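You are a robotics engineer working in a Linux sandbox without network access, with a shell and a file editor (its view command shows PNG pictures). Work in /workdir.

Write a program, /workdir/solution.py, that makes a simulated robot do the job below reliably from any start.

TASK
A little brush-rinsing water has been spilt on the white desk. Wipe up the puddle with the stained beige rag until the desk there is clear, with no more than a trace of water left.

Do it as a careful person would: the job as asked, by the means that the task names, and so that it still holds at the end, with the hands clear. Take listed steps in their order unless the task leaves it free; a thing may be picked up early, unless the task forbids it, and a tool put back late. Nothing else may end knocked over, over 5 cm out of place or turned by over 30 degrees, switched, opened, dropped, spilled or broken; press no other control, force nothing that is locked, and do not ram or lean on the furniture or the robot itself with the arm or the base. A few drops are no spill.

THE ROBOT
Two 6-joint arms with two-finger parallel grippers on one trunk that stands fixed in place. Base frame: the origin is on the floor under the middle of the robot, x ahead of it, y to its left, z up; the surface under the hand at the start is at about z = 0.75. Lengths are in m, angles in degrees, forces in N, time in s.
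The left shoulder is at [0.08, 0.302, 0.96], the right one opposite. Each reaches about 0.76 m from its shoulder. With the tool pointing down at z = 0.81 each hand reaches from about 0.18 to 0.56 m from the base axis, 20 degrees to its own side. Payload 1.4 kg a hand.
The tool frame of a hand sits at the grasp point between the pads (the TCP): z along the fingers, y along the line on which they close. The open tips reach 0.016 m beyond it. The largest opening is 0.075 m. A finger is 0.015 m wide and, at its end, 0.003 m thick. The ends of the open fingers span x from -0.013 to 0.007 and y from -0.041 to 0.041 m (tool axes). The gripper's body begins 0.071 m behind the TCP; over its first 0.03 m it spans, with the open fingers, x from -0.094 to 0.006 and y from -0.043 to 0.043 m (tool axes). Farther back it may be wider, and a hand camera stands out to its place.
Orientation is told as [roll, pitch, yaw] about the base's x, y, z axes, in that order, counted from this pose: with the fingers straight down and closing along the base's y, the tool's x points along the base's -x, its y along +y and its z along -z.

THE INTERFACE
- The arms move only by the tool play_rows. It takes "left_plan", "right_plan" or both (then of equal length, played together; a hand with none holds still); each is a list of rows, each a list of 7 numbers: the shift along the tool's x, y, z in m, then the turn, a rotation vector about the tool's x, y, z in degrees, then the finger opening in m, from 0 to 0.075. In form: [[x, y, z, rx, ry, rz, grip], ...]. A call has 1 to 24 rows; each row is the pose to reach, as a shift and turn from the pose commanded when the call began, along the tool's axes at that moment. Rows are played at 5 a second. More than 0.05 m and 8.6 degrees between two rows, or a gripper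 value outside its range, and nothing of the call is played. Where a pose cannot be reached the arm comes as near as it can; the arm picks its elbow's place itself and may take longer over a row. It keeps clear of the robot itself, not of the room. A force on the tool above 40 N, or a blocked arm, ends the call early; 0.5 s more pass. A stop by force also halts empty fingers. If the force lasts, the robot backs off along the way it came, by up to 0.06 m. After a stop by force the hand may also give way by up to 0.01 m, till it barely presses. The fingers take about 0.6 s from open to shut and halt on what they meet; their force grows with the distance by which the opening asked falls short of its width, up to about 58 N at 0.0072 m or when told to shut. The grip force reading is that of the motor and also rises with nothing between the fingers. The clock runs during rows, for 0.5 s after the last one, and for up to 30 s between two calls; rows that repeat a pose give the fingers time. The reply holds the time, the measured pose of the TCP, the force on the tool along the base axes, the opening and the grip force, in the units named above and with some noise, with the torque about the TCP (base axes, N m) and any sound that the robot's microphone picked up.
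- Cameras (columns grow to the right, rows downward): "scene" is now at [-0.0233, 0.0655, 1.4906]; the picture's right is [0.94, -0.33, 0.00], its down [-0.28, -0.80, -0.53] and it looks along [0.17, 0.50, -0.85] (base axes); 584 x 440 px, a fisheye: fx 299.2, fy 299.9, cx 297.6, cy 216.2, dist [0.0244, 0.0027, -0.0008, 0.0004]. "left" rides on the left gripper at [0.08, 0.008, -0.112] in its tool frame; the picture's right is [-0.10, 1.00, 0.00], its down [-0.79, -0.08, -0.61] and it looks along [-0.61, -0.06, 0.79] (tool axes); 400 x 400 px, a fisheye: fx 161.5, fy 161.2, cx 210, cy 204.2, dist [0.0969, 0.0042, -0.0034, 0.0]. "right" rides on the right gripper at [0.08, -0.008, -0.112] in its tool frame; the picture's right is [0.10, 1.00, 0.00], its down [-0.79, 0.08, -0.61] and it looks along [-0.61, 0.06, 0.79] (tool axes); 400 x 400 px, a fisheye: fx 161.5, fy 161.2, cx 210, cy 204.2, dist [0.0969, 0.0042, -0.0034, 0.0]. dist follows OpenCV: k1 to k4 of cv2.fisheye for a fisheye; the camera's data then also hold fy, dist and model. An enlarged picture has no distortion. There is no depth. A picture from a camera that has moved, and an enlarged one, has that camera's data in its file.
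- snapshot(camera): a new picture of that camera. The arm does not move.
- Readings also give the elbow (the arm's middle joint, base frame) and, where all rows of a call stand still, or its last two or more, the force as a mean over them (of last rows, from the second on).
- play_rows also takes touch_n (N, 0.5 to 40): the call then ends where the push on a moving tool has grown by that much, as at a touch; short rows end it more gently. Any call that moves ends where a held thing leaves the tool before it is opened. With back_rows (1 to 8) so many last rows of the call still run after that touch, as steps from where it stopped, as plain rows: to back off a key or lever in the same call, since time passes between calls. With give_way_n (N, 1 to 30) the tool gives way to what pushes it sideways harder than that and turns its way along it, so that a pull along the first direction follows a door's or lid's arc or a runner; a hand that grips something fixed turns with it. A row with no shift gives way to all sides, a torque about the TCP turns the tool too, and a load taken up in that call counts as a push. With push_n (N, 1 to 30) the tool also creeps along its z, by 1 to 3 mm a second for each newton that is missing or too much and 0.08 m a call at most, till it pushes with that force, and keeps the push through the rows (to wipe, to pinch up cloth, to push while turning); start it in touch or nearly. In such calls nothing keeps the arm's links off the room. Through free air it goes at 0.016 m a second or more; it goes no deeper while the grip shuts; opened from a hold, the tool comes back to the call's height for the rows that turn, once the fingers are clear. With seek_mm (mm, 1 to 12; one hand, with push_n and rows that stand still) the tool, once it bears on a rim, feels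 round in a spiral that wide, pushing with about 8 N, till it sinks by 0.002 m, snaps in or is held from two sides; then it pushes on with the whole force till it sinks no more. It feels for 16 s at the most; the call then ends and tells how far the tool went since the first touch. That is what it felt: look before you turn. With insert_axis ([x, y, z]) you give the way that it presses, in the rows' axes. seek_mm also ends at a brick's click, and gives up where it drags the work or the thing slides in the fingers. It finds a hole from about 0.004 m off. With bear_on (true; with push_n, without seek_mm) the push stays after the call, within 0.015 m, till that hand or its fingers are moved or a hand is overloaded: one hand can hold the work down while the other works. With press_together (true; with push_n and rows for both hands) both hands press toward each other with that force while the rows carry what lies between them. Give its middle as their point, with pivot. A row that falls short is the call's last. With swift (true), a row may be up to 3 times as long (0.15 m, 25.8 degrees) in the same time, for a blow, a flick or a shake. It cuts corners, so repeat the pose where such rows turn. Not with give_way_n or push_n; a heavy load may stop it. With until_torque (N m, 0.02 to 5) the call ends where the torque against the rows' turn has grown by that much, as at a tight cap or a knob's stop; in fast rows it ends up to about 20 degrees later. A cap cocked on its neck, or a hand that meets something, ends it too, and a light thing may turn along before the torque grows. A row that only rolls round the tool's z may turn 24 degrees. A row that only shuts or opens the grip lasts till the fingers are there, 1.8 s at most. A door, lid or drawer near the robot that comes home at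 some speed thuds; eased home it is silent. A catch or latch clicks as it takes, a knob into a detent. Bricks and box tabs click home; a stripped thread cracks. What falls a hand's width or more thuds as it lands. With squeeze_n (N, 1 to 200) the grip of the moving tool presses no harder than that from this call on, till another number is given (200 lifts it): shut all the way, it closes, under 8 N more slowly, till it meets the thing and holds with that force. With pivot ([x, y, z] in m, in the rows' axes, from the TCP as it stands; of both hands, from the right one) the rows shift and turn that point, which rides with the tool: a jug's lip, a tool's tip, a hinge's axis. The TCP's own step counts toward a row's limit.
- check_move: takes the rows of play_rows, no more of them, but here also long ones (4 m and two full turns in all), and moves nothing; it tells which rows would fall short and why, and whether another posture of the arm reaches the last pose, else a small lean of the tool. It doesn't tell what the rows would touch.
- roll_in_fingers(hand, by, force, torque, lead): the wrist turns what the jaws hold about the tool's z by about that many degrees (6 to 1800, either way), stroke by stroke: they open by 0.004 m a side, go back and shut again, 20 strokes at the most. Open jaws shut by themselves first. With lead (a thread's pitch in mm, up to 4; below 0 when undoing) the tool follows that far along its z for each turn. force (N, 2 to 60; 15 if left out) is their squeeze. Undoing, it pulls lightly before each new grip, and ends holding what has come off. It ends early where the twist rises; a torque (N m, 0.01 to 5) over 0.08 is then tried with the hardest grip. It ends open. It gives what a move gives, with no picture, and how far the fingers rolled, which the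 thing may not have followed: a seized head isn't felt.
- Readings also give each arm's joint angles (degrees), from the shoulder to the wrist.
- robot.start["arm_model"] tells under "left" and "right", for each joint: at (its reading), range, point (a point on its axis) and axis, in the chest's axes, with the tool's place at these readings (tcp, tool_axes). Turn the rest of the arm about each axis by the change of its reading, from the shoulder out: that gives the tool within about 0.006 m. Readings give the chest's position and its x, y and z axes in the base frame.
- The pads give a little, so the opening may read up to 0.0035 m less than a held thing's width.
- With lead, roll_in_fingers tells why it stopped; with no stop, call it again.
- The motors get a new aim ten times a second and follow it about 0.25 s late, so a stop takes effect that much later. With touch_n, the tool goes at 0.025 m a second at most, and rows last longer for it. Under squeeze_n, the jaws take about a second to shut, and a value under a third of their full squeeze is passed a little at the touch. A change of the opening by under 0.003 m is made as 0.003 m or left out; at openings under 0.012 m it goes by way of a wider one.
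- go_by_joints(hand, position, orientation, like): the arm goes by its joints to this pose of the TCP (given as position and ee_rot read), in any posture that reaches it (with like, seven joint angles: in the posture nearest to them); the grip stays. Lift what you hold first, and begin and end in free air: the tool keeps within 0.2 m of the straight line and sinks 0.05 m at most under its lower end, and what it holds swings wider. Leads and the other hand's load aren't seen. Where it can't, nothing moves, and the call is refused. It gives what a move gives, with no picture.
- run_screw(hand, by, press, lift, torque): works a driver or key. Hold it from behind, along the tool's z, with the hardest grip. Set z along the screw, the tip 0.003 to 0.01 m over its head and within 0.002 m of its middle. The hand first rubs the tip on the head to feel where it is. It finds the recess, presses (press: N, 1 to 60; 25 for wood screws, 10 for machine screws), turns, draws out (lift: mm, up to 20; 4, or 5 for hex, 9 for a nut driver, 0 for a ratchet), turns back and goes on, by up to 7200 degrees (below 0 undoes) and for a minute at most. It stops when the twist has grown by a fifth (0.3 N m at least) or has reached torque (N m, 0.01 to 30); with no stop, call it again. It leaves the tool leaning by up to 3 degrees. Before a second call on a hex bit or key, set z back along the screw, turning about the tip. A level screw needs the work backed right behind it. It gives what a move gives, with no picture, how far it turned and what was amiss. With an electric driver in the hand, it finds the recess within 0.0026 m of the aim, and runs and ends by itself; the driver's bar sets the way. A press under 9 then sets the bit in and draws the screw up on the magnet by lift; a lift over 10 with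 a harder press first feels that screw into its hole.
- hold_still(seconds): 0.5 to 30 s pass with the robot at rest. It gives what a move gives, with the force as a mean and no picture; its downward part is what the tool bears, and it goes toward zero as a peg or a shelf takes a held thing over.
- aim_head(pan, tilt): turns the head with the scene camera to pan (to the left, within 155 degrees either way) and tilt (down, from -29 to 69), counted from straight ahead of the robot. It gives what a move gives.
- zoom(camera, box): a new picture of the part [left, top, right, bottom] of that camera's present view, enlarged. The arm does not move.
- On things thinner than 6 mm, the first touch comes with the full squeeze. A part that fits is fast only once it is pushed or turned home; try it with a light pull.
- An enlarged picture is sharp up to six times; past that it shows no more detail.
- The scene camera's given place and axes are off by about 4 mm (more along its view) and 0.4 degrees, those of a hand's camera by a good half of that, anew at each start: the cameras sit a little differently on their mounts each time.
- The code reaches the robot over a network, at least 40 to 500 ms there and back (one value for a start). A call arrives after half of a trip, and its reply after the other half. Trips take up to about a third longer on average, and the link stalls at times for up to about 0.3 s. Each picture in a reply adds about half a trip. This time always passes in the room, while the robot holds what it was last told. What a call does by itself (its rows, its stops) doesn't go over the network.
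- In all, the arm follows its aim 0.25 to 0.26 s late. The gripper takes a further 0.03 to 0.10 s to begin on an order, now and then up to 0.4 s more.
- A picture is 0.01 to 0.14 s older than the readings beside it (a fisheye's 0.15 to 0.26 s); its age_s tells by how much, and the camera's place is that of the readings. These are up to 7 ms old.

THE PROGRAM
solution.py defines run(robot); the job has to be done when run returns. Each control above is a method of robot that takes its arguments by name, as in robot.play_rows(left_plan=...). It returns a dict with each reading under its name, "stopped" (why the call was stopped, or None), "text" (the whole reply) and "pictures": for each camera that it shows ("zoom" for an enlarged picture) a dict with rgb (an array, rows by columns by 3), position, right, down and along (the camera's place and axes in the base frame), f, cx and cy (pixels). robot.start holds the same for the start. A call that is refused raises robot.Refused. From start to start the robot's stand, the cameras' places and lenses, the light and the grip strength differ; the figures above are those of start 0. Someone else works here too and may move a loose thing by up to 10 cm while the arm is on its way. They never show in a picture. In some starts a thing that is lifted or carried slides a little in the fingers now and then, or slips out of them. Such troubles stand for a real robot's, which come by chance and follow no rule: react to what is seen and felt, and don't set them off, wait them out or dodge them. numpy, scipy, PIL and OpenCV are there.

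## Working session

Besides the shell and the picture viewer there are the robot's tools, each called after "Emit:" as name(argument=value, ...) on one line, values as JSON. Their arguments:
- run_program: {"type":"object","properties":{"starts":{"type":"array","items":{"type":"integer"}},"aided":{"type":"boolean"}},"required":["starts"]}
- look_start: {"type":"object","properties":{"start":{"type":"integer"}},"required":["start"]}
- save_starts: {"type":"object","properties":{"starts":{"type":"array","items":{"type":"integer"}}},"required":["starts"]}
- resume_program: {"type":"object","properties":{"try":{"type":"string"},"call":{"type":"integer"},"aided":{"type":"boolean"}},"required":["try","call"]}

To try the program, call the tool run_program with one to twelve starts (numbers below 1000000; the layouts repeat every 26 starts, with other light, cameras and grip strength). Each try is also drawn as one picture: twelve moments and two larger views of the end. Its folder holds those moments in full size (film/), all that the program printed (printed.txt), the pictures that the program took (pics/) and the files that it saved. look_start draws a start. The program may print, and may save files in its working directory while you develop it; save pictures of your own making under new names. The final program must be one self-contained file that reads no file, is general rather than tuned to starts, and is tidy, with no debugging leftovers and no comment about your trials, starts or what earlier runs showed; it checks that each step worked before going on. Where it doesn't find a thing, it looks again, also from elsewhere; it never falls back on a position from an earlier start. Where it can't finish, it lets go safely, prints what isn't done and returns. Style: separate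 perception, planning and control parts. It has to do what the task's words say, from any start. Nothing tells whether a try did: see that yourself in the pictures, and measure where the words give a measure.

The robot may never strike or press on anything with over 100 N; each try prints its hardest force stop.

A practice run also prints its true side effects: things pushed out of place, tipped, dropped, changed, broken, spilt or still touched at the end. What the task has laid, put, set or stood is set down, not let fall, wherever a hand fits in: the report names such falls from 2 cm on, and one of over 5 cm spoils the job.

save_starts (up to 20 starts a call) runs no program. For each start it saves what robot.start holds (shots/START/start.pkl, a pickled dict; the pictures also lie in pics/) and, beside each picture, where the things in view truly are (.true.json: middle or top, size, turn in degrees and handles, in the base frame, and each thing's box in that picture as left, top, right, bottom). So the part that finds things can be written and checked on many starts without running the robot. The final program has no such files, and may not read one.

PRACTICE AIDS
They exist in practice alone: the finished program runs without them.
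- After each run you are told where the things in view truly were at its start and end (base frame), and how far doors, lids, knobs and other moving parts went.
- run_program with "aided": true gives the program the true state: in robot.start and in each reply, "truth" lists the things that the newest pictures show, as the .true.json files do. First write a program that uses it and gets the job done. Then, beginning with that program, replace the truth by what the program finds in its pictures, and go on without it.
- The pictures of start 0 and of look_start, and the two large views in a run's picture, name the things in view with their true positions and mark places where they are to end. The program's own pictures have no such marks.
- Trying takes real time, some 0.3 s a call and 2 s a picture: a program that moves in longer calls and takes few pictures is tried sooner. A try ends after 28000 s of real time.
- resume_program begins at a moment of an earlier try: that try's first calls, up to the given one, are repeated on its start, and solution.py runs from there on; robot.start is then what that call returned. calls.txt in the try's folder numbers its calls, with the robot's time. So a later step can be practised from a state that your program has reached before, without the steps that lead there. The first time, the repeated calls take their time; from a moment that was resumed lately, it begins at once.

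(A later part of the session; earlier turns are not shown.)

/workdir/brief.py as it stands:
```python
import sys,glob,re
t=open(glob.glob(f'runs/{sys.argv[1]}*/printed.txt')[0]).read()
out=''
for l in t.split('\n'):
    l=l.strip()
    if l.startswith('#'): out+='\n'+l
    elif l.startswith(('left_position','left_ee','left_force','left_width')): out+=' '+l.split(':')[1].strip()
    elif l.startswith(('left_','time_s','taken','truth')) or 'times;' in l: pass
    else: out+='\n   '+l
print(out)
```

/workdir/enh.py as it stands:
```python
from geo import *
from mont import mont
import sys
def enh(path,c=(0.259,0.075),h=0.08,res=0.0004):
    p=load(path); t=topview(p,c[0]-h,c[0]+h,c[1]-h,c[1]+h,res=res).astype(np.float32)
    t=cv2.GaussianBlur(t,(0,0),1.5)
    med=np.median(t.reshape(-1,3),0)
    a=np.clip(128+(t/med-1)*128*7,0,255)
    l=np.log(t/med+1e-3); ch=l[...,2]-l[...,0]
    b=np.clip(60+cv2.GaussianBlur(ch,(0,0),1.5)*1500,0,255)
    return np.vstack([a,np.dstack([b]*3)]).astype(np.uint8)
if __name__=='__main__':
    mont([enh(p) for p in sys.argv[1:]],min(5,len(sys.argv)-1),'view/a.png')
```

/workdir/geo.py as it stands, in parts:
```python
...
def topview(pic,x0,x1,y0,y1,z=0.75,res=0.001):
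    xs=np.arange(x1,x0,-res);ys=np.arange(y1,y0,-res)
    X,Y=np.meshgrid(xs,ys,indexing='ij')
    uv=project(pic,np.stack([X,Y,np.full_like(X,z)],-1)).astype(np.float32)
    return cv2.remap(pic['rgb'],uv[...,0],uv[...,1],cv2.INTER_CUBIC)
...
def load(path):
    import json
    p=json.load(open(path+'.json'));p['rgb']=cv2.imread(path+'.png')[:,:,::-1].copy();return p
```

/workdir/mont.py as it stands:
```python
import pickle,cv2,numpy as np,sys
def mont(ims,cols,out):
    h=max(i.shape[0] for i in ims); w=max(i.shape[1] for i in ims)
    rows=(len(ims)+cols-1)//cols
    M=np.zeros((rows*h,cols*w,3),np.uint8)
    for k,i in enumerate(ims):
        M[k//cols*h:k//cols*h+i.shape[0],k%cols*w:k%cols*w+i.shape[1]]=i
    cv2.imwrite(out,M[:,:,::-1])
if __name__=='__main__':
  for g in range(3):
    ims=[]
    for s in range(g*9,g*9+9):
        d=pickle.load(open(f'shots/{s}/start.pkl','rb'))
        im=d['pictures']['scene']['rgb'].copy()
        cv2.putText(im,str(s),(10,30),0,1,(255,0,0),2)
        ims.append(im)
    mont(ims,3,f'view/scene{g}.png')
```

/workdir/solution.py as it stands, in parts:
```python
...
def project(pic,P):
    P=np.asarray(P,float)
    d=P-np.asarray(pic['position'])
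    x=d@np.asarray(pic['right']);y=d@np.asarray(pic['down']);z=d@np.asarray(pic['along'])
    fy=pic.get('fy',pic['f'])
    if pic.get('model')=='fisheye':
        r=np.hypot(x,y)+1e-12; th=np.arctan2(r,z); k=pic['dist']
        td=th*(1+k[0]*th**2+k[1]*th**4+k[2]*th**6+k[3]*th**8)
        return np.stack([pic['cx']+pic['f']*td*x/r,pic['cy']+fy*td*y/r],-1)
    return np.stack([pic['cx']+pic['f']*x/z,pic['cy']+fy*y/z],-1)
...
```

```bash
cd /workdir; python3 enh.py $(ls runs/008*/pics/*zoom.png | sed 's/.png//'); python3 brief.py 008
```

```text
# 1 play_rows {} [0.3541, 0.234, 0.8899] [2.9, 1.1, 30.1] [-2.0, 1.7, -2.3] 0.0015
# 2 play_rows {} [0.2623, 0.0755, 0.8887] [0.4, 7.0, 54.8] [4.4, -1.4, 0.7] 0.0015
# 3 play_rows {} [0.2621, 0.0728, 0.7838] [-1.3, 7.6, 54.9] [0.6, 0.3, 1.6] 0.0015
# 4 play_rows {'push_n': 1} [0.2616, 0.0717, 0.7768] [-1.2, 8.0, 54.9] [-0.9, -0.8, 1.9] 0.0015
# 5 snapshot {'camera': 'left'}
   AIM [0.259 0.135]
# 6 play_rows {'push_n': 1} [0.2611, 0.1223, 0.7735] [-2.9, 10.1, 54.6] [1.5, -3.3, 2.7] 0.0015
   AIM [0.277      0.01776365]
# 7 play_rows {'push_n': 1} [0.2739, 0.0196, 0.775] [-0.7, 8.7, 55.0] [-2.6, 5.3, 3.6] 0.0015
   AIM [0.291      0.12575431]
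# 8 play_rows {'push_n': 1} [0.2956, 0.1056, 0.7728] [-4.3, 11.3, 54.3] [3.5, -5.3, 2.3] 0.0015
   AIM [0.268      0.01567884]
# 9 play_rows {'push_n': 1} [0.2653, 0.0165, 0.7749] [-0.9, 8.6, 55.0] [-3.9, 4.6, 3.7] 0.0015
   AIM [0.25       0.13432116]
# 10 play_rows {'push_n': 1} [0.2564, 0.1142, 0.7733] [-4.6, 11.3, 54.4] [2.2, -3.5, 4.5] 0.0015
   AIM [0.227      0.02424569]
# 11 play_rows {'push_n': 1} [0.2241, 0.0263, 0.7751] [-0.7, 8.4, 55.0] [-1.8, 4.9, 2.8] 0.0015
   AIM [0.241      0.13223635]
# 12 play_rows {'push_n': 1} [0.2441, 0.1176, 0.7732] [-3.2, 10.4, 54.6] [0.7, -2.7, 3.1] 0.0015
   AIM [0.259 0.015]
# 13 play_rows {'push_n': 1} [0.2559, 0.0163, 0.7747] [-0.7, 8.8, 55.0] [-2.2, 4.0, 4.7] 0.0015
# 14 play_rows {'push_n': 1} [0.2624, 0.056, 0.7744] [-3.8, 11.1, 54.4] [2.8, -4.7, 2.5] 0.0015
# 15 snapshot {'camera': 'left'}
# 16 play_rows {} [0.254, 0.0744, 0.8802] [0.0, 9.0, 55.2] [-0.6, 0.4, -3.0] 0.0015
# 17 play_rows {} [0.3575, 0.2323, 0.8987] [-1.2, 7.4, 54.9] [-6.9, 0.5, -0.6] 0.0015
# 18 snapshot {'camera': 'scene'}
# 19 zoom {'camera': 'scene', 'box': [265, 197, 355, 287]}
# 20 play_rows {} [0.2602, 0.0776, 0.8872] [0.6, 7.6, 54.9] [3.9, -1.6, 0.1] 0.0015
# 21 play_rows {} [0.2622, 0.073, 0.7821] [-0.8, 7.7, 55.0] [0.5, 1.7, 2.1] 0.0015
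# 22 play_rows {'push_n': 1} [0.2618, 0.0724, 0.7759] [-0.8, 7.7, 55.0] [0.7, 0.7, 3.0] 0.0015
# 23 snapshot {'camera': 'left'}
   AIM [0.259 0.135]
# 24 play_rows {'push_n': 1} [0.2616, 0.1216, 0.7736] [-2.7, 10.1, 54.5] [1.3, -2.8, 2.7] 0.0015
   AIM [0.277      0.01776365]
# 25 play_rows {'push_n': 1} [0.2722, 0.0196, 0.7753] [-0.2, 8.6, 55.0] [-3.6, 4.5, 4.7] 0.0015
   AIM [0.291      0.12575431]
# 26 play_rows {'push_n': 1} [0.2956, 0.1062, 0.7729] [-3.9, 11.0, 54.2] [1.0, -4.1, 5.3] 0.0015
   AIM [0.268      0.01567884]
# 27 play_rows {'push_n': 1} [0.2647, 0.0179, 0.775] [-0.3, 8.3, 55.1] [-3.3, 6.5, 5.0] 0.0015
   AIM [0.25       0.13432116]
# 28 play_rows {'push_n': 1} [0.2564, 0.1149, 0.7737] [-4.1, 10.9, 54.2] [1.8, -4.7, 2.6] 0.0015
   AIM [0.227      0.02424569]
# 29 play_rows {'push_n': 1} [0.2229, 0.0277, 0.7754] [0.0, 8.1, 55.0] [-2.0, 5.2, 6.7] 0.0015
   AIM [0.241      0.13223635]
# 30 play_rows {'push_n': 1} [0.2444, 0.1166, 0.7735] [-3.1, 10.4, 54.5] [2.1, -4.2, 1.7] 0.0015
   AIM [0.259 0.015]
# 31 play_rows {'push_n': 1} [0.2541, 0.0168, 0.7756] [-0.1, 8.6, 54.9] [-1.3, 4.5, 3.5] 0.0015
# 32 play_rows {'push_n': 1} [0.2615, 0.0563, 0.7746] [-3.4, 10.8, 54.3] [1.7, -4.5, 2.9] 0.0015
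# 33 snapshot {'camera': 'left'}
# 34 play_rows {} [0.2536, 0.0748, 0.8812] [0.7, 8.7, 55.1] [-1.0, 0.3, -2.7] 0.0015
# 35 play_rows {} [0.356, 0.2324, 0.8954] [-1.2, 7.8, 55.0] [-5.8, 0.0, -1.2] 0.0015
# 36 zoom {'camera': 'scene', 'box': [265, 197, 355, 287]}
   
```

View /workdir/view/a.png

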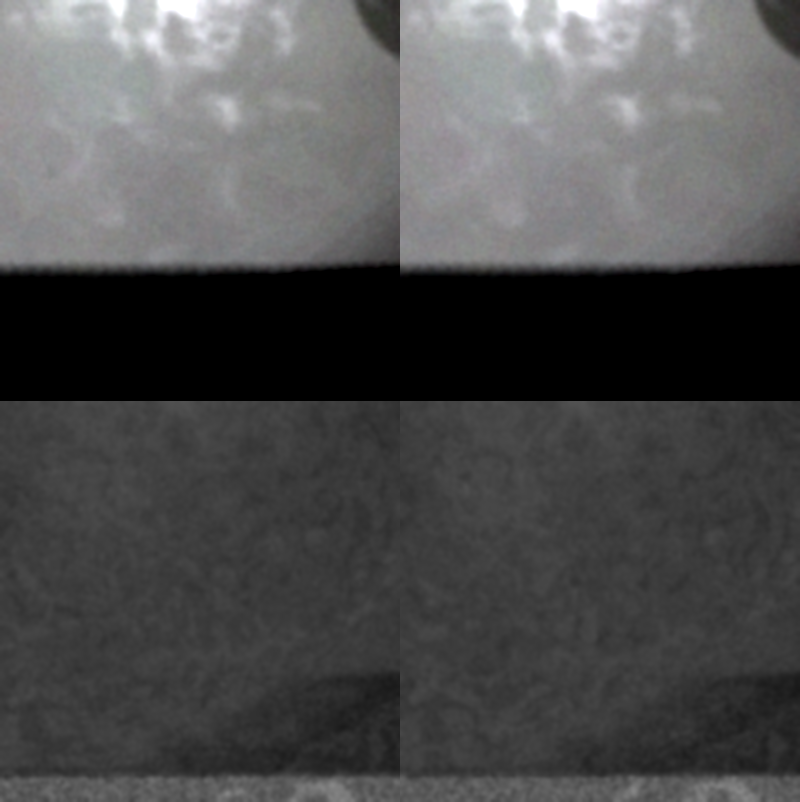

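```bash
cd /workdir; cat > feat.py <<'E'
from geo import *
from mont import mont
ims=[]
for path in ['runs/003_start1/pics/007_zoom','runs/003_start1/pics/006_scene']:
    p=load(path); t=topview(p,0.12,0.66,-0.25,0.55,res=0.002).astype(np.float32)
    l=np.log(cv2.GaussianBlur(t,(0,0),1)+2); v=l.mean(2)
    lo,hi=np.percentile(v,[55,85]); w=np.median(l[(v>lo)&(v<hi)],0); l-=w; v=l.mean(2)
    tint=(l[...,1]+l[...,2])/2-l[...,0]
    g=np.hypot(cv2.Sobel(v,-1,1,0),cv2.Sobel(v,-1,0,1))/8
    th=cv2.morphologyEx(v,cv2.MORPH_BLACKHAT,np.ones((5,5)))
    for a in [t,np.clip(255+v*300,0,255),np.clip(128+tint*1500,0,255),np.clip(g*3000,0,255)]:
        ims.append((a if a.ndim==3 else np.dstack([a]*3)).astype(np.uint8))
mont(ims,4,'view/a.png')
E
python3 feat.py
```

```text
(no output)
```

View /workdir/view/a.png

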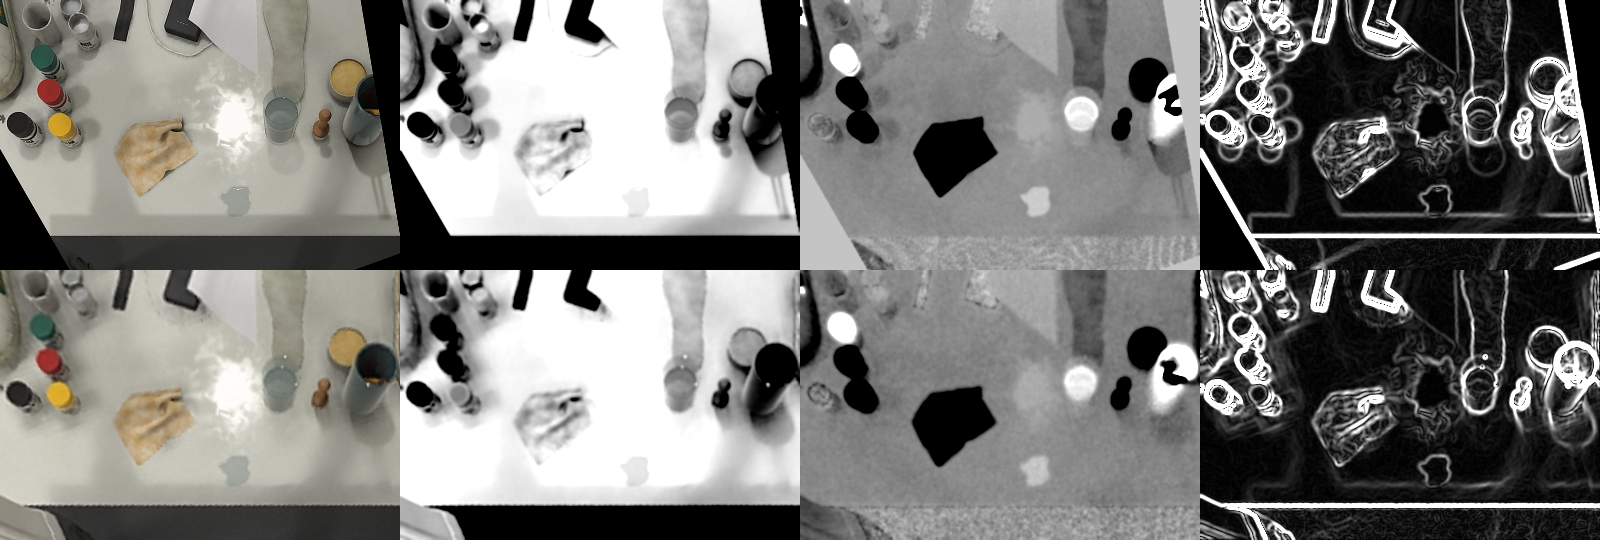

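```bash
cd /workdir; cat > main.py <<'E'
"""Wipe a puddle off the desk with the rag that lies near it.

The head camera finds the rag, the puddle and whatever stands around them. One hand
pinches up a fold of the rag, wipes to and fro over the wet place until the desk there
looks clear, and lays the rag back where it was.

All places are in the base frame, lengths in m, angles in degrees, forces in N.
"""
from dataclasses import dataclass

import cv2
import numpy as np
from scipy import ndimage
from scipy.spatial.transform import Rotation

# The robot and its workplace.
DESK_Z = 0.75
REACH_LOW, REACH_HIGH = (0.10, -0.60), (0.70, 0.60)  # corners of the mapped desk
MOUNT_X = 0.16      # front edge of the plate that carries the arms
VISIBLE_X = 0.195   # nearer than this, that plate hides the desk from the head
SIDES = {"left": 1, "right": -1}
TOOL_DOWN = np.diag([-1.0, 1.0, -1.0])
UP = np.array([0.0, 0.0, 1.0])

# Heights of the TCP.
PARK_Z = DESK_Z + 0.23
CARRY_Z = DESK_Z + 0.14   # the hanging rag is clear of the desk
LOOK_Z = DESK_Z + 0.06    # the fingertips are clear of the rag's folds
NEAR_Z = DESK_Z + 0.028   # the fingertips are about to touch
PRESSED_Z = DESK_Z        # deepest aim of the soft arm while it presses

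# The hand at work.
LEAN = 8.0                # lifts the hand's camera away from the arms' plate
OPEN = 0.07
FOLD_WIDTH = 0.0005       # shut fingers that hold cloth read more than this
PINCH_PUSH = 12.0
WIPE_PUSH = 1.0           # a harder push makes the soft wrist trail far behind


class CannotFinish(Exception):
    """The job cannot be carried on."""


class Interrupted(Exception):
    """A step went wrong in a way that a fresh look and another try may mend."""


# --------------------------------------------------------------------------------------
# Perception
# --------------------------------------------------------------------------------------

def project(picture, points):
    """Pixel columns and rows of points in a fisheye or an enlarged picture."""
    rays = points - np.asarray(picture["position"])
    x, y, z = (rays @ np.asarray(picture[axis]) for axis in ("right", "down", "along"))
    if picture.get("model") == "fisheye":
        off_axis = np.hypot(x, y) + 1e-9
        angle = np.arctan2(off_axis, z)
        bend = sum(k * angle ** (2 * i + 2) for i, k in enumerate(picture["dist"]))
        scale = angle * (1 + bend) / off_axis
    else:
        scale = 1 / np.maximum(z, 1e-6)
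    return (picture["cx"] + picture["f"] * scale * x,
            picture["cy"] + picture.get("fy", picture["f"]) * scale * y)


def at_height(xy, z):
    xy = np.asarray(xy, float)
    return np.concatenate([xy, np.full(xy.shape[:-1] + (1,), z)], axis=-1)


class Grid:
    """Square cells on the desk top."""

    def __init__(self, low, high, cell):
        self.low, self.cell = np.asarray(low, float), cell
        ticks = [np.arange(a, b, cell) for a, b in zip(low, high)]
        self.xy = np.stack(np.meshgrid(*ticks, indexing="ij"), axis=-1)

    @classmethod
    def around(cls, middle, half, cell):
        return cls(np.asarray(middle) - half, np.asarray(middle) + half, cell)

    def lookup(self, values, xy):
        """The values of the cells in which these places lie."""
        index = np.moveaxis((np.asarray(xy) - self.low) / self.cell, -1, 0)
        return ndimage.map_coordinates(values, index, order=0, mode="nearest")

    def distance_to(self, mask):
        if not mask.any():
            return np.full(mask.shape, np.inf)
        return ndimage.distance_transform_edt(~mask) * self.cell

    def patches(self, mask, least_area):
        """Yield the connected parts of a mask that are at least this large."""
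        labels, _ = ndimage.label(mask)
        areas = np.bincount(labels.ravel()) * self.cell ** 2
        for label in np.flatnonzero(areas[1:] >= least_area) + 1:
            yield labels == label


@dataclass
class Patch:
    """Something flat on the desk, as the places of the cells that it covers."""
    points: np.ndarray
    area: float

    @property
    def middle(self):
        return self.points.mean(axis=0)


class TopView:
    """A picture laid out on the desk top, with its colours counted from the desk's white.

    The colours are logarithms of ratios, so exposure and colour cast drop out of all of
    them, and shadows out of all but `light`.
    """

    def __init__(self, picture, grid, in_the_way=()):
        """`in_the_way` lists balls (centre, radius) that cover the robot's own hand."""
        self.grid = grid
        self.eye = np.asarray(picture["position"])
        points = at_height(grid.xy, DESK_Z)
        cols, rows = (a.astype(np.float32) for a in project(picture, points))
        height, width = picture["rgb"].shape[:2]
        self.seen = ((cols > 2) & (cols < width - 3) & (rows > 2) & (rows < height - 3)
                     & (grid.xy[..., 0] >= VISIBLE_X) & ~self._behind(points, in_the_way))

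        rgb = cv2.GaussianBlur(picture["rgb"].astype(np.float32), (0, 0), 0.8)
        rgb = cv2.remap(rgb, cols, rows, cv2.INTER_LINEAR, borderMode=cv2.BORDER_REPLICATE)
        colour = np.log(cv2.GaussianBlur(rgb, (0, 0), 1.0) + 2)
        red, green, blue = np.moveaxis(colour - self._desk_white(colour), -1, 0)
        self.light = (red + green + blue) / 3
        self.warmth = red - blue
        self.redness = red - green
        self.coolness = (green + blue) / 2 - red
        self.plain = (self.seen & (self.light > -0.9)
                      & (np.abs(self.warmth) < 0.1) & (np.abs(self.redness) < 0.06))

    def _behind(self, points, balls):
        sight = points - self.eye
        sight /= np.linalg.norm(sight, axis=-1, keepdims=True)
        hidden = np.zeros(points.shape[:-1], bool)
        for centre, radius in balls:
            hidden |= np.linalg.norm(np.cross(sight, centre - self.eye), axis=-1) < radius
        return hidden

    def _desk_white(self, colour):
        """The desk is the bright majority of the view, glare left aside."""
        cells = colour[self.seen] if self.seen.any() else colour.reshape(-1, 3)
        light = cells.mean(axis=1)
        low, high = np.percentile(light, [55, 85])
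        return np.median(cells[(light >= low) & (light <= high)], axis=0)

    def background(self, values, step):
        """The median of the plain desk around each cell, to the nearest `step`."""
        levels = np.where(self.plain, np.clip(values / step, -127, 127), 0) + 128.5
        window = 2 * int(0.07 / self.grid.cell) + 1
        return (cv2.medianBlur(levels.astype(np.uint8), window) - 128.0) * step

    def surroundings(self, mask):
        distance = self.grid.distance_to(mask)
        return (distance > 0.005) & (distance < 0.015) & self.seen

    def patch(self, mask):
        return Patch(self.grid.xy[mask], mask.sum() * self.grid.cell ** 2)


def find_rag(view):
    """The largest dull beige patch that lies on the white desk, or None."""
    beige = (view.seen & (view.light > -1.4) & (view.warmth > 0.15) & (view.warmth < 0.8)
             & (view.redness > 0.2 * view.warmth) & (view.redness < 0.6 * view.warmth))
    beige = ndimage.binary_opening(beige, iterations=2)
    found = []
    for mask in view.grid.patches(beige, least_area=20e-4):
        rag, around = view.patch(ndimage.binary_fill_holes(mask)), view.surroundings(mask)
        if (rag.area < 350e-4 and 0.22 < np.median(view.warmth[mask]) < 0.5
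                and around.any() and view.plain[around].mean() > 0.45):
            found.append(rag)
    return max(found, key=lambda rag: rag.area, default=None)


def water_tint(view):
    """How much more blue-green than the desk around it each cell is; glare has none."""
    tint = view.coolness - view.background(view.coolness, 0.0005)
    tint = ndimage.gaussian_filter(np.where(view.plain, tint, 0), 0.0012 / view.grid.cell)
    glare = view.light > view.background(view.light, 0.005) + 0.06
    return np.where(view.plain & ~glare, tint, 0)


def find_puddle(view):
    """The largest patch of faintly tinted, slightly darkened desk, or None.

    Water in a vessel is darker and tinted more; paper is not darker than the desk.
    """
    tint = water_tint(view)
    found = []
    for mask in view.grid.patches(ndimage.binary_opening(tint > 0.02), least_area=4e-4):
        mask = ndimage.binary_fill_holes(mask)
        around = view.surroundings(mask)
        if not around.any() or view.plain[around].mean() < 0.8:
            continue
        darkening = np.median(view.light[around]) - np.median(view.light[mask])
        if (0.026 < np.median(tint[mask]) < 0.065 and 0.06 < darkening < 0.32
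                and np.median(view.redness[mask]) < 0.4 * np.median(view.warmth[mask])):
            found.append(view.patch(mask))
    return max(found, key=lambda puddle: puddle.area, default=None)


def find_drops(view, where):
    """All water that stands within the mask `where`, as one patch, or None."""
    tint = water_tint(view)
    noise = 1.48 * np.median(np.abs(tint[where]))
    wet = where & (tint > max(0.013, 4 * noise))
    drops = list(view.grid.patches(wet, least_area=8e-6))
    return view.patch(np.any(drops, axis=0)) if drops else None


class DeskMap:
    """Where things stand on the desk, as they were last seen by the head."""

    def __init__(self):
        self.grid = Grid(REACH_LOW, REACH_HIGH, 0.002)
        self.taken = self.grid.xy[..., 0] < MOUNT_X
        self._measure()

    def update(self, view, rag=None):
        """Take over all that a view on this map's grid shows, leaving out the rag."""
        things = view.seen & ~view.plain
        if rag is not None:
            covered = np.zeros_like(things)
            index = np.round((rag.points - self.grid.low) / self.grid.cell).astype(int)
            covered[tuple(np.clip(index, 0, np.array(things.shape) - 1).T)] = True
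            things &= self.grid.distance_to(covered) > 0.012
        things = ndimage.binary_opening(things, iterations=2)
        self.taken[view.seen] = (things | self._clear_vessels(view))[view.seen]
        self._measure()

    def _clear_vessels(self, view):
        """A glass shows only by the water high up in it: draw that back to its foot."""
        water = view.seen & (view.coolness > 0.065) & (view.light > -0.9)
        water = ndimage.binary_opening(water, iterations=3)
        outward = self.grid.xy - view.eye[:2]
        above = view.eye[2] - DESK_Z
        return np.any([self.grid.lookup(water, view.eye[:2] + outward * above / (above - h))
                       for h in (0.0, 0.02, 0.04, 0.06)], axis=0)

    def _measure(self):
        self._room = self.grid.distance_to(self.taken) - self.grid.distance_to(~self.taken)

    def room(self, xy):
        """Distance from these places to the nearest thing; below zero within one."""
        return self.grid.lookup(self._room, xy)


# --------------------------------------------------------------------------------------
# Planning
# --------------------------------------------------------------------------------------

def hand_axes(yaw, lean=LEAN):
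    """The tool's axes with the fingers down, leaning a little, at this yaw."""
    return Rotation.from_euler("yz", [lean, yaw], degrees=True).as_matrix() @ TOOL_DOWN


def line(start, end, step):
    """Evenly spaced points from just after `start` up to `end`."""
    count = max(1, int(np.ceil(np.linalg.norm(np.subtract(end, start)) / step)))
    return np.linspace(start, end, count + 1)[1:]


def hand_room(desk, places, yaw, opening):
    """Room left around the low parts of the hand with its TCP at each of these places."""
    half_width = max(0.05, opening / 2 + 0.035)
    ahead, aside = np.meshgrid(np.linspace(-0.01, 0.105, 12),
                               np.linspace(-half_width, half_width, 12))
    cos, sin = np.cos(np.radians(yaw)), np.sin(np.radians(yaw))
    outline = np.stack([cos * ahead - sin * aside, sin * ahead + cos * aside], -1)
    return desk.room(np.asarray(places)[:, None, None] + outline).min(axis=(1, 2))


def rank_yaws(desk, places, opening, preferred):
    """The hand's yaws, those first that leave it most room; then nearest the preferred."""
    def merit(yaw):
        room = np.minimum(hand_room(desk, places, yaw, opening), 0.03)
        return room.min() + room.mean() - 5e-5 * abs(yaw - preferred)
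    return sorted(range(-90, 91, 15), key=merit, reverse=True)


def plan_strokes(wet):
    """Strokes along the robot's front that cover the wet places, there and back."""
    lane_gap, overrun = 0.016, 0.028
    near, far = wet[:, 0].min(), wet[:, 0].max()
    lanes = np.linspace(far, near, 2 * max(1, int(np.ceil((far - near) / lane_gap))) + 1)
    strokes = []
    for x in [*lanes[::2], *lanes[-2::-2]]:
        band = wet[np.abs(wet[:, 0] - x) < 0.02, 1]
        if band.size:
            strokes.append(line((x, band.min() - overrun), (x, band.max() + overrun), 0.003))
    return strokes


def plan_wipe(desk, strokes, yaw):
    """Join the strokes to a zigzag, each cut down to its longest part with room enough."""
    corners = []
    for stroke in strokes:
        parts, count = ndimage.label(hand_room(desk, stroke, yaw, 0.0) > 0.01)
        if count:
            free = stroke[parts == np.argmax(np.bincount(parts)[1:]) + 1]
            corners += [free[0], free[-1]] if len(corners) % 4 else [free[-1], free[0]]
    return np.array(corners)


def plan_waiting_place(desk, puddle, home, side):
    """A free place near the rag's own from which the hand does not hide the puddle."""
    places = desk.grid.xy[::5, ::5].reshape(-1, 2)
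    places = places[(SIDES[side] * (places[:, 1] - puddle[1]) > 0.155)
                    & (places[:, 0] > MOUNT_X + 0.1)]
    if not len(places):
        raise CannotFinish("the hand has no place from which the puddle can be checked")
    cost = np.linalg.norm(places - home, axis=1) - 2 * np.minimum(desk.room(places), 0.07)
    return places[np.argmin(cost)]


# --------------------------------------------------------------------------------------
# Control
# --------------------------------------------------------------------------------------

class Link:
    """Passes calls on to the robot and keeps its latest readings."""

    def __init__(self, robot):
        self.robot = robot
        self.readings = dict(robot.start)

    def call(self, control, **arguments):
        reply = getattr(self.robot, control)(**arguments)
        self.readings.update(reply)
        return reply

    def picture(self, camera):
        return self.call("snapshot", camera=camera)["pictures"][camera]


class Head:
    """The scene camera."""

    def __init__(self, link):
        self.link = link
        self.latest = None

    def aim(self, pan, tilt):
        self.link.call("aim_head", pan=float(pan), tilt=float(np.clip(tilt, -29, 68)))
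        self.latest = None

    def picture(self):
        self.latest = self.link.picture("scene")
        return self.latest

    def close_up(self, xy, half):
        """An enlarged picture of a square of the desk; the head turns to it if need be."""
        view = self.latest or self.picture()
        sight = at_height(xy, DESK_Z) - view["position"]
        if sight @ view["along"] < np.cos(np.radians(25)) * np.linalg.norm(sight):
            self.aim(np.degrees(np.arctan2(xy[1], xy[0])),
                     np.degrees(np.arctan2(-sight[2], np.hypot(*sight[:2]))))
            view = self.picture()
        edges = xy + half * np.array([[1, 0], [-1, 0], [0, 1], [0, -1]])
        cols, rows = project(view, at_height(edges, DESK_Z))
        height, width = view["rgb"].shape[:2]
        box = np.clip([cols.min(), rows.min(), cols.max(), rows.max()],
                      0, [width, height, width, height])
        reply = self.link.call("zoom", camera="scene", box=[int(edge) for edge in box])
        return reply["pictures"]["zoom"]


class Arm:
    """One arm, moved by poses in the base frame.

    Rows count from the commanded pose, which is tracked in `aim` and `aim_axes`. In free
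    air it is set anew from the readings; in touch with the desk the soft arm is bent, so
    there it is carried on from call to call.
    """

    def __init__(self, link, side):
        self.link, self.side = link, side
        self.grip = OPEN
        self.take_bearings()

    def reading(self, name):
        return self.link.readings[f"{self.side}_{name}"]

    @property
    def position(self):
        return np.array(self.reading("position"))

    @property
    def axes(self):
        turn = Rotation.from_euler("xyz", self.reading("ee_rot"), degrees=True)
        return turn.as_matrix() @ TOOL_DOWN

    @property
    def holds_cloth(self):
        return self.grip == 0 and FOLD_WIDTH < self.reading("width") < 0.03

    def outline(self):
        """Balls (centre, radius) that cover the forearm, the hand and a hanging rag."""
        tcp, axes = self.position, self.axes
        wrist = tcp + axes @ [-0.045, 0, -0.22]
        balls = [(tcp + axes @ [0.08, 0, -0.112], 0.04)]
        balls += [(p, 0.07) for p in np.linspace(tcp - 0.08 * UP, tcp, 3)]
        balls += [(p, 0.09) for p in np.linspace(tcp + axes @ [-0.045, 0, -0.08], wrist, 4)]
        return balls + [(p, 0.07) for p in np.linspace(wrist, self.reading("elbow"), 8)]

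    def take_bearings(self):
        self.aim, self.aim_axes = self.position, self.axes

    def _rows(self, poses):
        back = self.aim_axes.T
        rows = [[*(back @ (position - self.aim)),
                 *Rotation.from_matrix(back @ axes).as_rotvec(degrees=True), grip]
                for position, axes, grip in poses]
        return {f"{self.side}_plan": np.array(rows).tolist()}

    def _play(self, poses, **options):
        """Play poses (position, axes, grip); raise Interrupted unless all went well."""
        for first in range(0, len(poses), 24):
            batch = poses[first:first + 24]
            held = self.holds_cloth
            reply = self.link.call("play_rows", **self._rows(batch), **options)
            self.aim, self.aim_axes, self.grip = batch[-1]
            if held and self.grip == 0 and not self.holds_cloth:
                trouble = "the rag slipped out of the fingers"
            elif "out of reach" in reply["text"]:
                trouble = f"the {self.side} hand fell short of its aim"
            else:
                trouble = reply["stopped"]
            if trouble:
                self.take_bearings()
                raise Interrupted(trouble)

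    def can_work_at(self, places, axes):
        """Whether the hand gets over these places and can press on the desk at them."""
        route = [at_height(places[0], CARRY_Z), *at_height(places[:23], PRESSED_Z)]
        reply = self.link.call("check_move", **self._rows([(p, axes, self.grip) for p in route]))
        return "fall short" not in reply["text"]

    def move(self, position, axes=None, grip=None, step=0.028):
        """Go straight to a pose in free air."""
        axes = self.aim_axes if axes is None else axes
        grip = self.grip if grip is None else grip
        turn = Rotation.from_matrix(self.aim_axes.T @ axes).as_rotvec()
        count = 1 + int(max(np.linalg.norm(position - self.aim) / step,
                            np.degrees(np.linalg.norm(turn)) / 7))
        self._play([(self.aim + share * (position - self.aim),
                     self.aim_axes @ Rotation.from_rotvec(share * turn).as_matrix(), grip)
                    for share in np.arange(1, count + 1) / count])
        self.take_bearings()

    def rise_to(self, z):
        """Go straight up, unless the hand is about that high already."""
        missing = z - self.position[2]
        if missing > 0.015:
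            self.move(self.aim + missing * UP, step=0.02)

    def lower_onto(self, xy, axes, push):
        """Come down until the fingertips bear on the desk with this force."""
        self.move(at_height(xy, NEAR_Z), axes, step=0.015)
        self._play([(self.aim, self.aim_axes, self.grip)] * 8, push_n=push)

    def set_grip(self, opening, **options):
        """Open or shut the fingers slowly, on the spot."""
        grips = [*line([self.grip], [opening], 0.008)[:, 0], opening, opening, opening]
        self._play([(self.aim, self.aim_axes, grip) for grip in grips], **options)

    def slide(self, corners, push):
        """Follow a path along the desk, bearing on it with this force."""
        route = [self.aim[:2]]
        for corner in corners:
            route += list(line(route[-1], corner, 0.015))
        self._play([(at_height(xy, self.aim[2]), self.aim_axes, self.grip)
                    for xy in route[1:]], push_n=push)

    def park(self, x=0.27, y=0.40):
        """Go up and out to the arm's own side, out of the head's view of the desk."""
        self.rise_to(CARRY_Z if abs(self.position[1]) > 0.15 else PARK_Z)
        place = np.array([x, SIDES[self.side] * y, PARK_Z])
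        if np.linalg.norm(place - self.position) > 0.02:
            self.move(place, hand_axes(0, lean=0), step=0.035)


# --------------------------------------------------------------------------------------
# The job
# --------------------------------------------------------------------------------------

class Job:
    """The steps of the job, each with its check."""

    CLEAR_WIPES = 2   # a damp film is too faint to see, so a clear desk is wiped once more
    MOST_WIPES = 8
    MOST_TRIES = 14

    def __init__(self, robot):
        self.link = Link(robot)
        self.head = Head(self.link)
        self.arms = {side: Arm(self.link, side) for side in SIDES}
        self.desk = DeskMap()
        self.arm = None        # the arm that does the work
        self.puddle = None
        self.drops = None      # the water that the latest look showed
        self.home = None       # where the rag lay when it was first taken
        self.home_yaw = 0
        self.wipes = 0
        self.clear_wipes = 0

    @property
    def desk_is_clear(self):
        return self.clear_wipes >= self.CLEAR_WIPES

    def do(self):
        for _ in range(self.MOST_TRIES):
            try:
                if self.puddle is None:
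                    self.get_ready()
                while not self.desk_is_clear:
                    self.take_rag()
                    self.wipe()
                self.return_rag()
                self.check_result()
                return
            except Interrupted as trouble:
                print(f"Trying again: {trouble}.")
                self.recover()
        raise CannotFinish("too many steps went wrong")

    # Looking

    def survey(self):
        """Yield views of the desk: by the head, turned several ways, then by the hands."""
        for turn, (pan, tilt) in enumerate([(15, 66), (45, 58), (-30, 60)]):
            for arm in self.arms.values():
                arm.park(*[(0.27, 0.40), (0.22, 0.50), (0.36, 0.34)][turn])
            if turn or self.head.latest is None:
                self.head.aim(pan, tilt)
            yield TopView(self.head.picture(), self.desk.grid)
        for arm in self.arms.values():
            arm.park(0.30, 0.16)
            picture = self.link.picture(arm.side)
            arm.park()
            yield TopView(picture, self.desk.grid)

    def close_view(self, xy, half):
        balls = [ball for arm in self.arms.values() for ball in arm.outline()]
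        return TopView(self.head.close_up(xy, half), Grid.around(xy, half, 0.001), balls)

    def search(self, finder, name):
        """Look for a thing until a close look confirms it."""
        for view in self.survey():
            glimpse = finder(view)
            found = glimpse and finder(self.close_view(glimpse.middle, 0.13))
            if found:
                return found
        raise CannotFinish(f"{name} was not found")

    def map_desk(self, rag=None):
        balls = [ball for arm in self.arms.values() for ball in arm.outline()]
        self.desk.update(TopView(self.head.picture(), self.desk.grid, balls), rag)

    def look_for_water(self):
        """Note what water is left where the puddle was, and around it."""
        middle = self.puddle.middle
        radius = np.linalg.norm(self.puddle.points - middle, axis=1).max()
        view = self.close_view(middle, radius + 0.08)
        if view.grid.lookup(view.plain, self.puddle.points).mean() < 0.9:
            raise Interrupted("the puddle's place was not in plain view")
        near = np.linalg.norm(view.grid.xy - middle, axis=-1) < radius + 0.06
        self.drops = find_drops(view, near & view.plain & (self.desk.room(view.grid.xy) > 0.01))
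        if self.drops:
            self.clear_wipes = 0

    # Acting

    def get_ready(self):
        puddle = self.search(find_puddle, "the puddle")
        rag = self.search(find_rag, "the rag")
        self.arm = self.arms["left" if rag.middle[1] + puddle.middle[1] > 0 else "right"]
        self.puddle = puddle
        print(f"Puddle of {puddle.area * 1e4:.0f} cm2 at {puddle.middle.round(3)}.")

    def take_rag(self):
        """Pinch up a fold in the middle of the rag and lift it, unless it is in hand."""
        arm = self.arm
        if arm.holds_cloth:
            return
        rag = self.search(find_rag, "the rag")
        self.map_desk(rag)
        place = rag.middle
        yaws = rank_yaws(self.desk, [place], OPEN, preferred=30 * SIDES[arm.side])
        yaw = next((y for y in yaws if arm.can_work_at([place], hand_axes(y))), None)
        if yaw is None:
            raise CannotFinish("the rag lies out of reach")
        axes = hand_axes(yaw)
        arm.move(at_height(place, CARRY_Z), axes, OPEN)
        place = self.follow_rag(place, 0.05)
        arm.move(at_height(place, LOOK_Z), axes, step=0.02)
        place = self.follow_rag(place, 0.035)
        arm.lower_onto(place, axes, PINCH_PUSH)
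        arm.set_grip(0.0, push_n=PINCH_PUSH)
        if not arm.holds_cloth:
            raise Interrupted("the fingers caught no fold of the rag")
        if self.home is None:
            self.home, self.home_yaw = rag.middle, yaw
        arm.rise_to(CARRY_Z + 0.02)
        print(f"Rag taken at {place.round(3)}.")

    def follow_rag(self, place, most):
        """Check with the hand's camera that the rag still lies at about this place."""
        view = TopView(self.link.picture(self.arm.side), Grid.around(place, 0.17, 0.002))
        rag = find_rag(view)
        if rag is None or np.linalg.norm(rag.middle - place) > most:
            raise Interrupted("the rag is no longer under the hand")
        return place

    def wipe(self):
        """Wipe over the puddle's place once, carry the rag aside and look at the desk."""
        arm = self.arm
        if self.wipes >= self.MOST_WIPES:
            raise CannotFinish("wiping does not get the desk clear")
        self.map_desk()
        wet = np.vstack([patch.points for patch in (self.puddle, self.drops) if patch])
        strokes = plan_strokes(wet)
        for yaw in rank_yaws(self.desk, np.vstack(strokes)[::3], 0.0, 45 * SIDES[arm.side]):
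            corners, axes = plan_wipe(self.desk, strokes, yaw), hand_axes(yaw)
            if len(corners) and arm.can_work_at(corners, axes):
                break
        else:
            raise CannotFinish("the hand has no room to wipe at the puddle")
        start = corners.mean(axis=0)
        arm.move(at_height(start, CARRY_Z), axes)
        arm.lower_onto(start, axes, WIPE_PUSH)
        arm.slide(corners, WIPE_PUSH)
        self.wipes += 1
        arm.rise_to(CARRY_Z + 0.005)
        aside = plan_waiting_place(self.desk, self.puddle.middle, self.home, arm.side)
        arm.move(at_height(aside, CARRY_Z), axes)
        self.look_for_water()
        if self.drops:
            print(f"Wipe {self.wipes}: {self.drops.area * 1e4:.1f} cm2 are still wet.")
        else:
            self.clear_wipes += 1
            print(f"Wipe {self.wipes}: no water to be seen.")

    def rag_is_home(self):
        return np.linalg.norm(self.search(find_rag, "the rag").middle - self.home) < 0.04

    def return_rag(self):
        """Lay the rag back in its place, unless it lies there already."""
        if self.arm.holds_cloth or not self.rag_is_home():
            self.take_rag()
            axes = hand_axes(self.home_yaw)
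            self.arm.move(at_height(self.home, CARRY_Z), axes)
            self.lay_down(self.home, axes)

    def lay_down(self, xy, axes):
        self.arm.lower_onto(xy, axes, WIPE_PUSH)
        self.arm.set_grip(0.04)
        self.arm.rise_to(CARRY_Z)

    def check_result(self):
        if not self.rag_is_home():
            raise Interrupted("the rag does not lie in its place")
        self.look_for_water()
        if self.drops:
            raise Interrupted("there is still water on the desk")

    def recover(self):
        """Get the working hand off the desk, open unless it still holds the rag."""
        if self.arm is None:
            return
        try:
            self.arm.rise_to(CARRY_Z)
            if not self.arm.holds_cloth:
                self.arm.set_grip(OPEN)
        except Interrupted as trouble:
            print(f"While backing off: {trouble}.")

    def let_go(self):
        """Put down whatever is held and take the hand away."""
        if self.arm is None:
            return
        self.recover()
        try:
            if self.arm.holds_cloth:
                self.return_rag()
            self.arm.park()
        except (Interrupted, CannotFinish, self.link.robot.Refused) as trouble:
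            print(f"While letting go: {trouble}.")


def run(robot):
    job = Job(robot)
    try:
        job.do()
    except (CannotFinish, robot.Refused) as reason:
        job.let_go()
        undone = "the rag is not back in its place" if job.desk_is_clear else "the desk is not dry"
        print(f"Not done, {undone}: {reason}.")
    else:
        print("Done: the desk is clear and the rag lies back in its place.")
E
cat > devwrap.py <<'E'


_run = run
class _Log:
    def __init__(s, r): s.r = r; s.start = r.start; s.Refused = r.Refused; s.n = 0
    def __getattr__(s, name):
        def f(**k):
            o = getattr(s.r, name)(**k); s.n += 1
            side = 'right' if 'right_plan' in k else 'left'
            txt = f"  #{s.n} {name} { {a: (len(b) if 'plan' in a else b) for a, b in k.items()} }"
            if 'time_s' in o: txt += f" t={o['time_s']} {o[side+'_position']} {o[side+'_ee_rot']} F{o[side+'_force']} w={o[side+'_width']} g={o[side+'_gripper_force']}"
            for l in o['text'].split('\n'):
                if not l.startswith(('left_', 'right_', 'chest', 'head', 'left joints', 'right joints', 'time_s', 'taken')) and 'times;' not in l: txt += '\n      | ' + l[:200]
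            if o['stopped']: txt += '\n      STOPPED ' + str(o['stopped'])
            print(txt)
            return o
        return f
def run(robot):
    _run(_Log(robot))
E
cat main.py devwrap.py > solution.py
cat > test_start.py <<'E'
import main as M,pickle,json,numpy as np,time,sys
from mont import mont
ims=[]
for s in range(32):
    d=pickle.load(open(f'shots/{s}/start.pkl','rb'));T={}
    for c in ['scene','left','right']:
        for t in json.load(open(f'shots/{s}/pics/000_{c}.true.json'))['things']: T[t['name']]=t
    r=np.array(T['stained rag']['centre'])[:2]; pud=r+[-0.100,-0.159]
    out=f'{s} '
    for c in ['scene','left','right']:
        t0=time.process_time()
        D=M.DeskMap(); v=M.TopView(d['pictures'][c],D.grid); rag=M.find_rag(v); p=M.find_puddle(v)
        out+=f"| {c} rag {None if rag is None else ((rag.middle-r).round(3),round(rag.area*1e4))} pud {None if p is None else ((p.middle-pud).round(3),round(p.area*1e4))} "
        if c=='scene':
            D.update(v,rag); out+=f'{time.process_time()-t0:.2f}s'
            im=np.dstack([np.clip(200+v.light*200,0,255)]*3).astype(np.uint8); im[D.taken,0]=255;im[D.taken,2]=0; ims.append(im[::-1,::-1][:,50:450].copy())
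    print(out.replace('array',''))
mont(ims[:25],5,'view/a.png')
E
python3 test_start.py
```

```text
0 | scene rag (([-0.007, -0.002]), 143) pud (([-0.002, -0.009]), 23) 0.14s| left rag (([-0.004,  0.006]), 143) pud (([ 0.008, -0.002]), 22) | right rag (([0.016, 0.012]), 156) pud (([ 0.004, -0.001]), 26) 
1 | scene rag (([0.001, 0.015]), 152) pud (([0.002, 0.003]), 23) 0.11s| left rag (([-0.003, -0.008]), 153) pud (([-0.007, -0.006]), 23) | right rag (([0.005, 0.049]), 173) pud (([0.005, 0.024]), 24) 
2 | scene rag (([-0.011,  0.006]), 145) pud (([-0.007, -0.002]), 22) 0.13s| left rag (([-0.027,  0.002]), 123) pud (([-0.022, -0.009]), 24) | right rag (([0.   , 0.046]), 185) pud (([-0.006,  0.017]), 27) 
3 | scene rag (([-0.002,  0.007]), 148) pud (([ 0.002, -0.001]), 21) 0.09s| left rag (([-0.018,  0.005]), 106) pud (([-0.003, -0.01 ]), 22) | right rag (([-0.009,  0.035]), 169) pud (([-0.006,  0.011]), 21) 
4 | scene rag (([-0.009,  0.006]), 144) pud (([-0.004, -0.003]), 23) 0.13s| left rag (([-0.021, -0.005]), 138) pud (([-0.014, -0.019]), 25) | right rag (([0.002, 0.023]), 160) pud (([0.005, 0.004]), 24) 
5 | scene rag (([-0.002, -0.002]), 145) pud (([ 0.001, -0.009]), 23) 0.10s| left rag (([-0.005, -0.005]), 145) pud (([ 0.001, -0.014]), 24) | right rag (([-0.015,  0.053]), 182) pud (([-0.013,  0.02 ]), 26) 
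6 | scene rag (([0.004, 0.012]), 147) pud (([0.005, 0.003]), 23) 0.11s| left rag (([-0.016, -0.005]), 145) pud (([-0.02 , -0.007]), 22) | right rag (([-0.003,  0.048]), 181) pud (([-0.008,  0.018]), 26) 
7 | scene rag (([-0.001,  0.011]), 146) pud (([ 0.001, -0.   ]), 24) 0.14s| left rag (([0.01 , 0.001]), 147) pud (([ 0.017, -0.002]), 23) | right rag (([0.002, 0.032]), 163) pud (([0.002, 0.011]), 26) 
8 | scene rag (([0.   , 0.009]), 144) pud (([0.004, 0.001]), 23) 0.10s| left rag (([-0.011, -0.004]), 143) pud (([-0.01 , -0.007]), 24) | right rag (([0.   , 0.012]), 147) pud (([0.002, 0.001]), 24) 
9 | scene rag (([-0.003,  0.002]), 148) pud (([ 0.   , -0.006]), 22) 0.08s| left rag (([-0.044,  0.006]), 105) pud (([-0.033, -0.003]), 20) | right rag (([-0.006,  0.006]), 139) pud (([-0.   , -0.006]), 20) 
10 | scene rag (([ 0.003, -0.001]), 146) pud (([ 0.007, -0.009]), 22) 0.11s| left rag (([-0.005,  0.005]), 142) pud (([0.002, 0.005]), 21) | right rag (([-0.009,  0.023]), 159) pud (([-0.003,  0.004]), 24) 
11 | scene rag (([-0.008, -0.   ]), 145) pud (([-0.005, -0.007]), 23) 0.10s| left rag (([-0.01 , -0.009]), 147) pud (([-0.006, -0.023]), 24) | right rag (([-0.021,  0.001]), 138) pud (([-0.006, -0.009]), 24) 
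12 | scene rag (([-0.012,  0.009]), 144) pud (([-0.008,  0.001]), 24) 0.10s| left rag (([-0.009,  0.008]), 146) pud None | right rag (([-0.007,  0.03 ]), 165) pud (([-0.002,  0.007]), 24) 
13 | scene rag (([-0.008,  0.015]), 150) pud (([-0.006,  0.005]), 24) 0.11s| left rag (([-0.01 , -0.012]), 148) pud (([ 0.006, -0.031]), 26) | right rag (([-0.004, -0.016]), 135) pud (([ 0.001, -0.018]), 23) 
14 | scene rag (([-0.003,  0.014]), 144) pud (([0.001, 0.006]), 23) 0.11s| left rag (([-0.004,  0.007]), 144) pud (([ 0.005, -0.   ]), 22) | right rag (([0.023, 0.057]), 192) pud (([0.006, 0.027]), 27) 
15 | scene rag (([-0.   ,  0.013]), 149) pud (([0.002, 0.003]), 23) 0.10s| left rag (([-0.014,  0.015]), 134) pud (([-0.016,  0.026]), 20) | right rag (([-0.004,  0.044]), 180) pud (([-0.007,  0.014]), 25) 
16 | scene rag (([0.001, 0.013]), 147) pud (([0.003, 0.004]), 22) 0.11s| left rag (([-0.002,  0.011]), 143) pud (([0.01 , 0.005]), 22) | right rag (([0.011, 0.042]), 177) pud (([0.002, 0.018]), 25) 
17 | scene rag (([-0.002,  0.006]), 147) pud (([ 0.   , -0.003]), 23) 0.12s| left rag (([-0.003, -0.015]), 146) pud (([ 0.019, -0.044]), 27) | right rag (([0.014, 0.038]), 179) pud (([0.   , 0.017]), 24) 
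18 | scene rag (([-0.009,  0.011]), 144) pud (([-0.006,  0.004]), 24) 0.14s| left rag (([-0.007,  0.002]), 147) pud (([ 0.005, -0.006]), 22) | right rag (([-0.004,  0.029]), 160) pud (([-0.009,  0.013]), 24) 
19 | scene rag (([0.003, 0.018]), 151) pud (([0.003, 0.008]), 23) 0.12s| left rag (([0.   , 0.006]), 146) pud (([0.008, 0.001]), 22) | right rag (([0.004, 0.035]), 169) pud (([-0.005,  0.014]), 26) 
20 | scene rag (([-0.008,  0.011]), 144) pud (([-0.004,  0.003]), 23) 0.11s| left rag (([ 0.005, -0.006]), 160) pud (([ 0.009, -0.017]), 24) | right rag (([-0.02 , -0.004]), 140) pud (([-0.01 , -0.013]), 24) 
21 | scene rag (([-0.004,  0.006]), 149) pud (([-0.002, -0.004]), 23) 0.11s| left rag (([-0.006, -0.002]), 129) pud (([ 0.002, -0.019]), 25) | right rag (([ 0.003, -0.001]), 143) pud (([ 0.004, -0.006]), 24) 
22 | scene rag (([ 0.133, -0.538]), 158) pud (([ 0.001, -0.005]), 23) 0.10s| left rag (([0.001, 0.009]), 152) pud (([0.004, 0.003]), 22) | right rag (([0.01 , 0.012]), 154) pud (([0.005, 0.003]), 23) 
23 | scene rag (([-0.009,  0.008]), 148) pud (([-0.006, -0.002]), 23) 0.11s| left rag (([-0.001,  0.001]), 155) pud (([ 0.014, -0.014]), 24) | right rag (([0.014, 0.047]), 181) pud (([0.006, 0.019]), 25) 
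24 | scene rag (([-0.009,  0.006]), 146) pud (([-0.006, -0.003]), 22) 0.11s| left rag (([0.013, 0.019]), 150) pud (([0.013, 0.03 ]), 18) | right rag (([-0.018,  0.018]), 160) pud (([-0.006, -0.004]), 25) 
25 | scene rag (([-0.006,  0.01 ]), 147) pud (([-0.003, -0.   ]), 24) 0.11s| left rag (([-0.014, -0.003]), 145) pud (([-0.011, -0.011]), 24) | right rag (([-0.018,  0.018]), 153) pud (([-0.008, -0.001]), 24) 
26 | scene rag (([-0.012,  0.003]), 143) pud (([-0.007, -0.004]), 22) 0.11s| left rag (([-0.009,  0.011]), 132) pud (([ 0.008, -0.   ]), 21) | right rag (([0.006, 0.023]), 127) pud (([0.002, 0.001]), 24) 
27 | scene rag (([-0.004,  0.002]), 145) pud (([-0.001, -0.007]), 23) 0.11s| left rag (([-0.004, -0.004]), 161) pud (([-0.01 , -0.009]), 25) | right rag (([0.004, 0.057]), 180) pud (([0.   , 0.024]), 26) 
28 | scene rag (([-0.001,  0.007]), 148) pud (([ 0.002, -0.002]), 24) 0.12s| left rag (([-0.022, -0.006]), 147) pud (([-0.023, -0.012]), 23) | right rag (([-0.005,  0.049]), 181) pud (([-0.01,  0.02]), 26) 
29 | scene rag (([-0.   ,  0.006]), 149) pud (([ 0.001, -0.003]), 23) 0.11s| left rag (([-0.011,  0.001]), 138) pud (([-0.005, -0.002]), 22) | right rag (([-0.008,  0.036]), 165) pud (([-0.004,  0.011]), 25) 
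30 | scene rag (([-0.002,  0.004]), 144) pud (([ 0.002, -0.005]), 24) 0.14s| left rag (([-0.023, -0.01 ]), 147) pud (([-0.018, -0.024]), 25) | right rag (([-0.   ,  0.023]), 160) pud (([0.003, 0.004]), 25) 
31 | scene rag (([0.002, 0.01 ]), 147) pud (([0.005, 0.   ]), 24) 0.13s| left rag (([ 0.   , -0.002]), 151) pud (([ 0.003, -0.007]), 22) | right rag (([-0.009,  0.062]), 194) pud (([-0.013,  0.022]), 28) 
```

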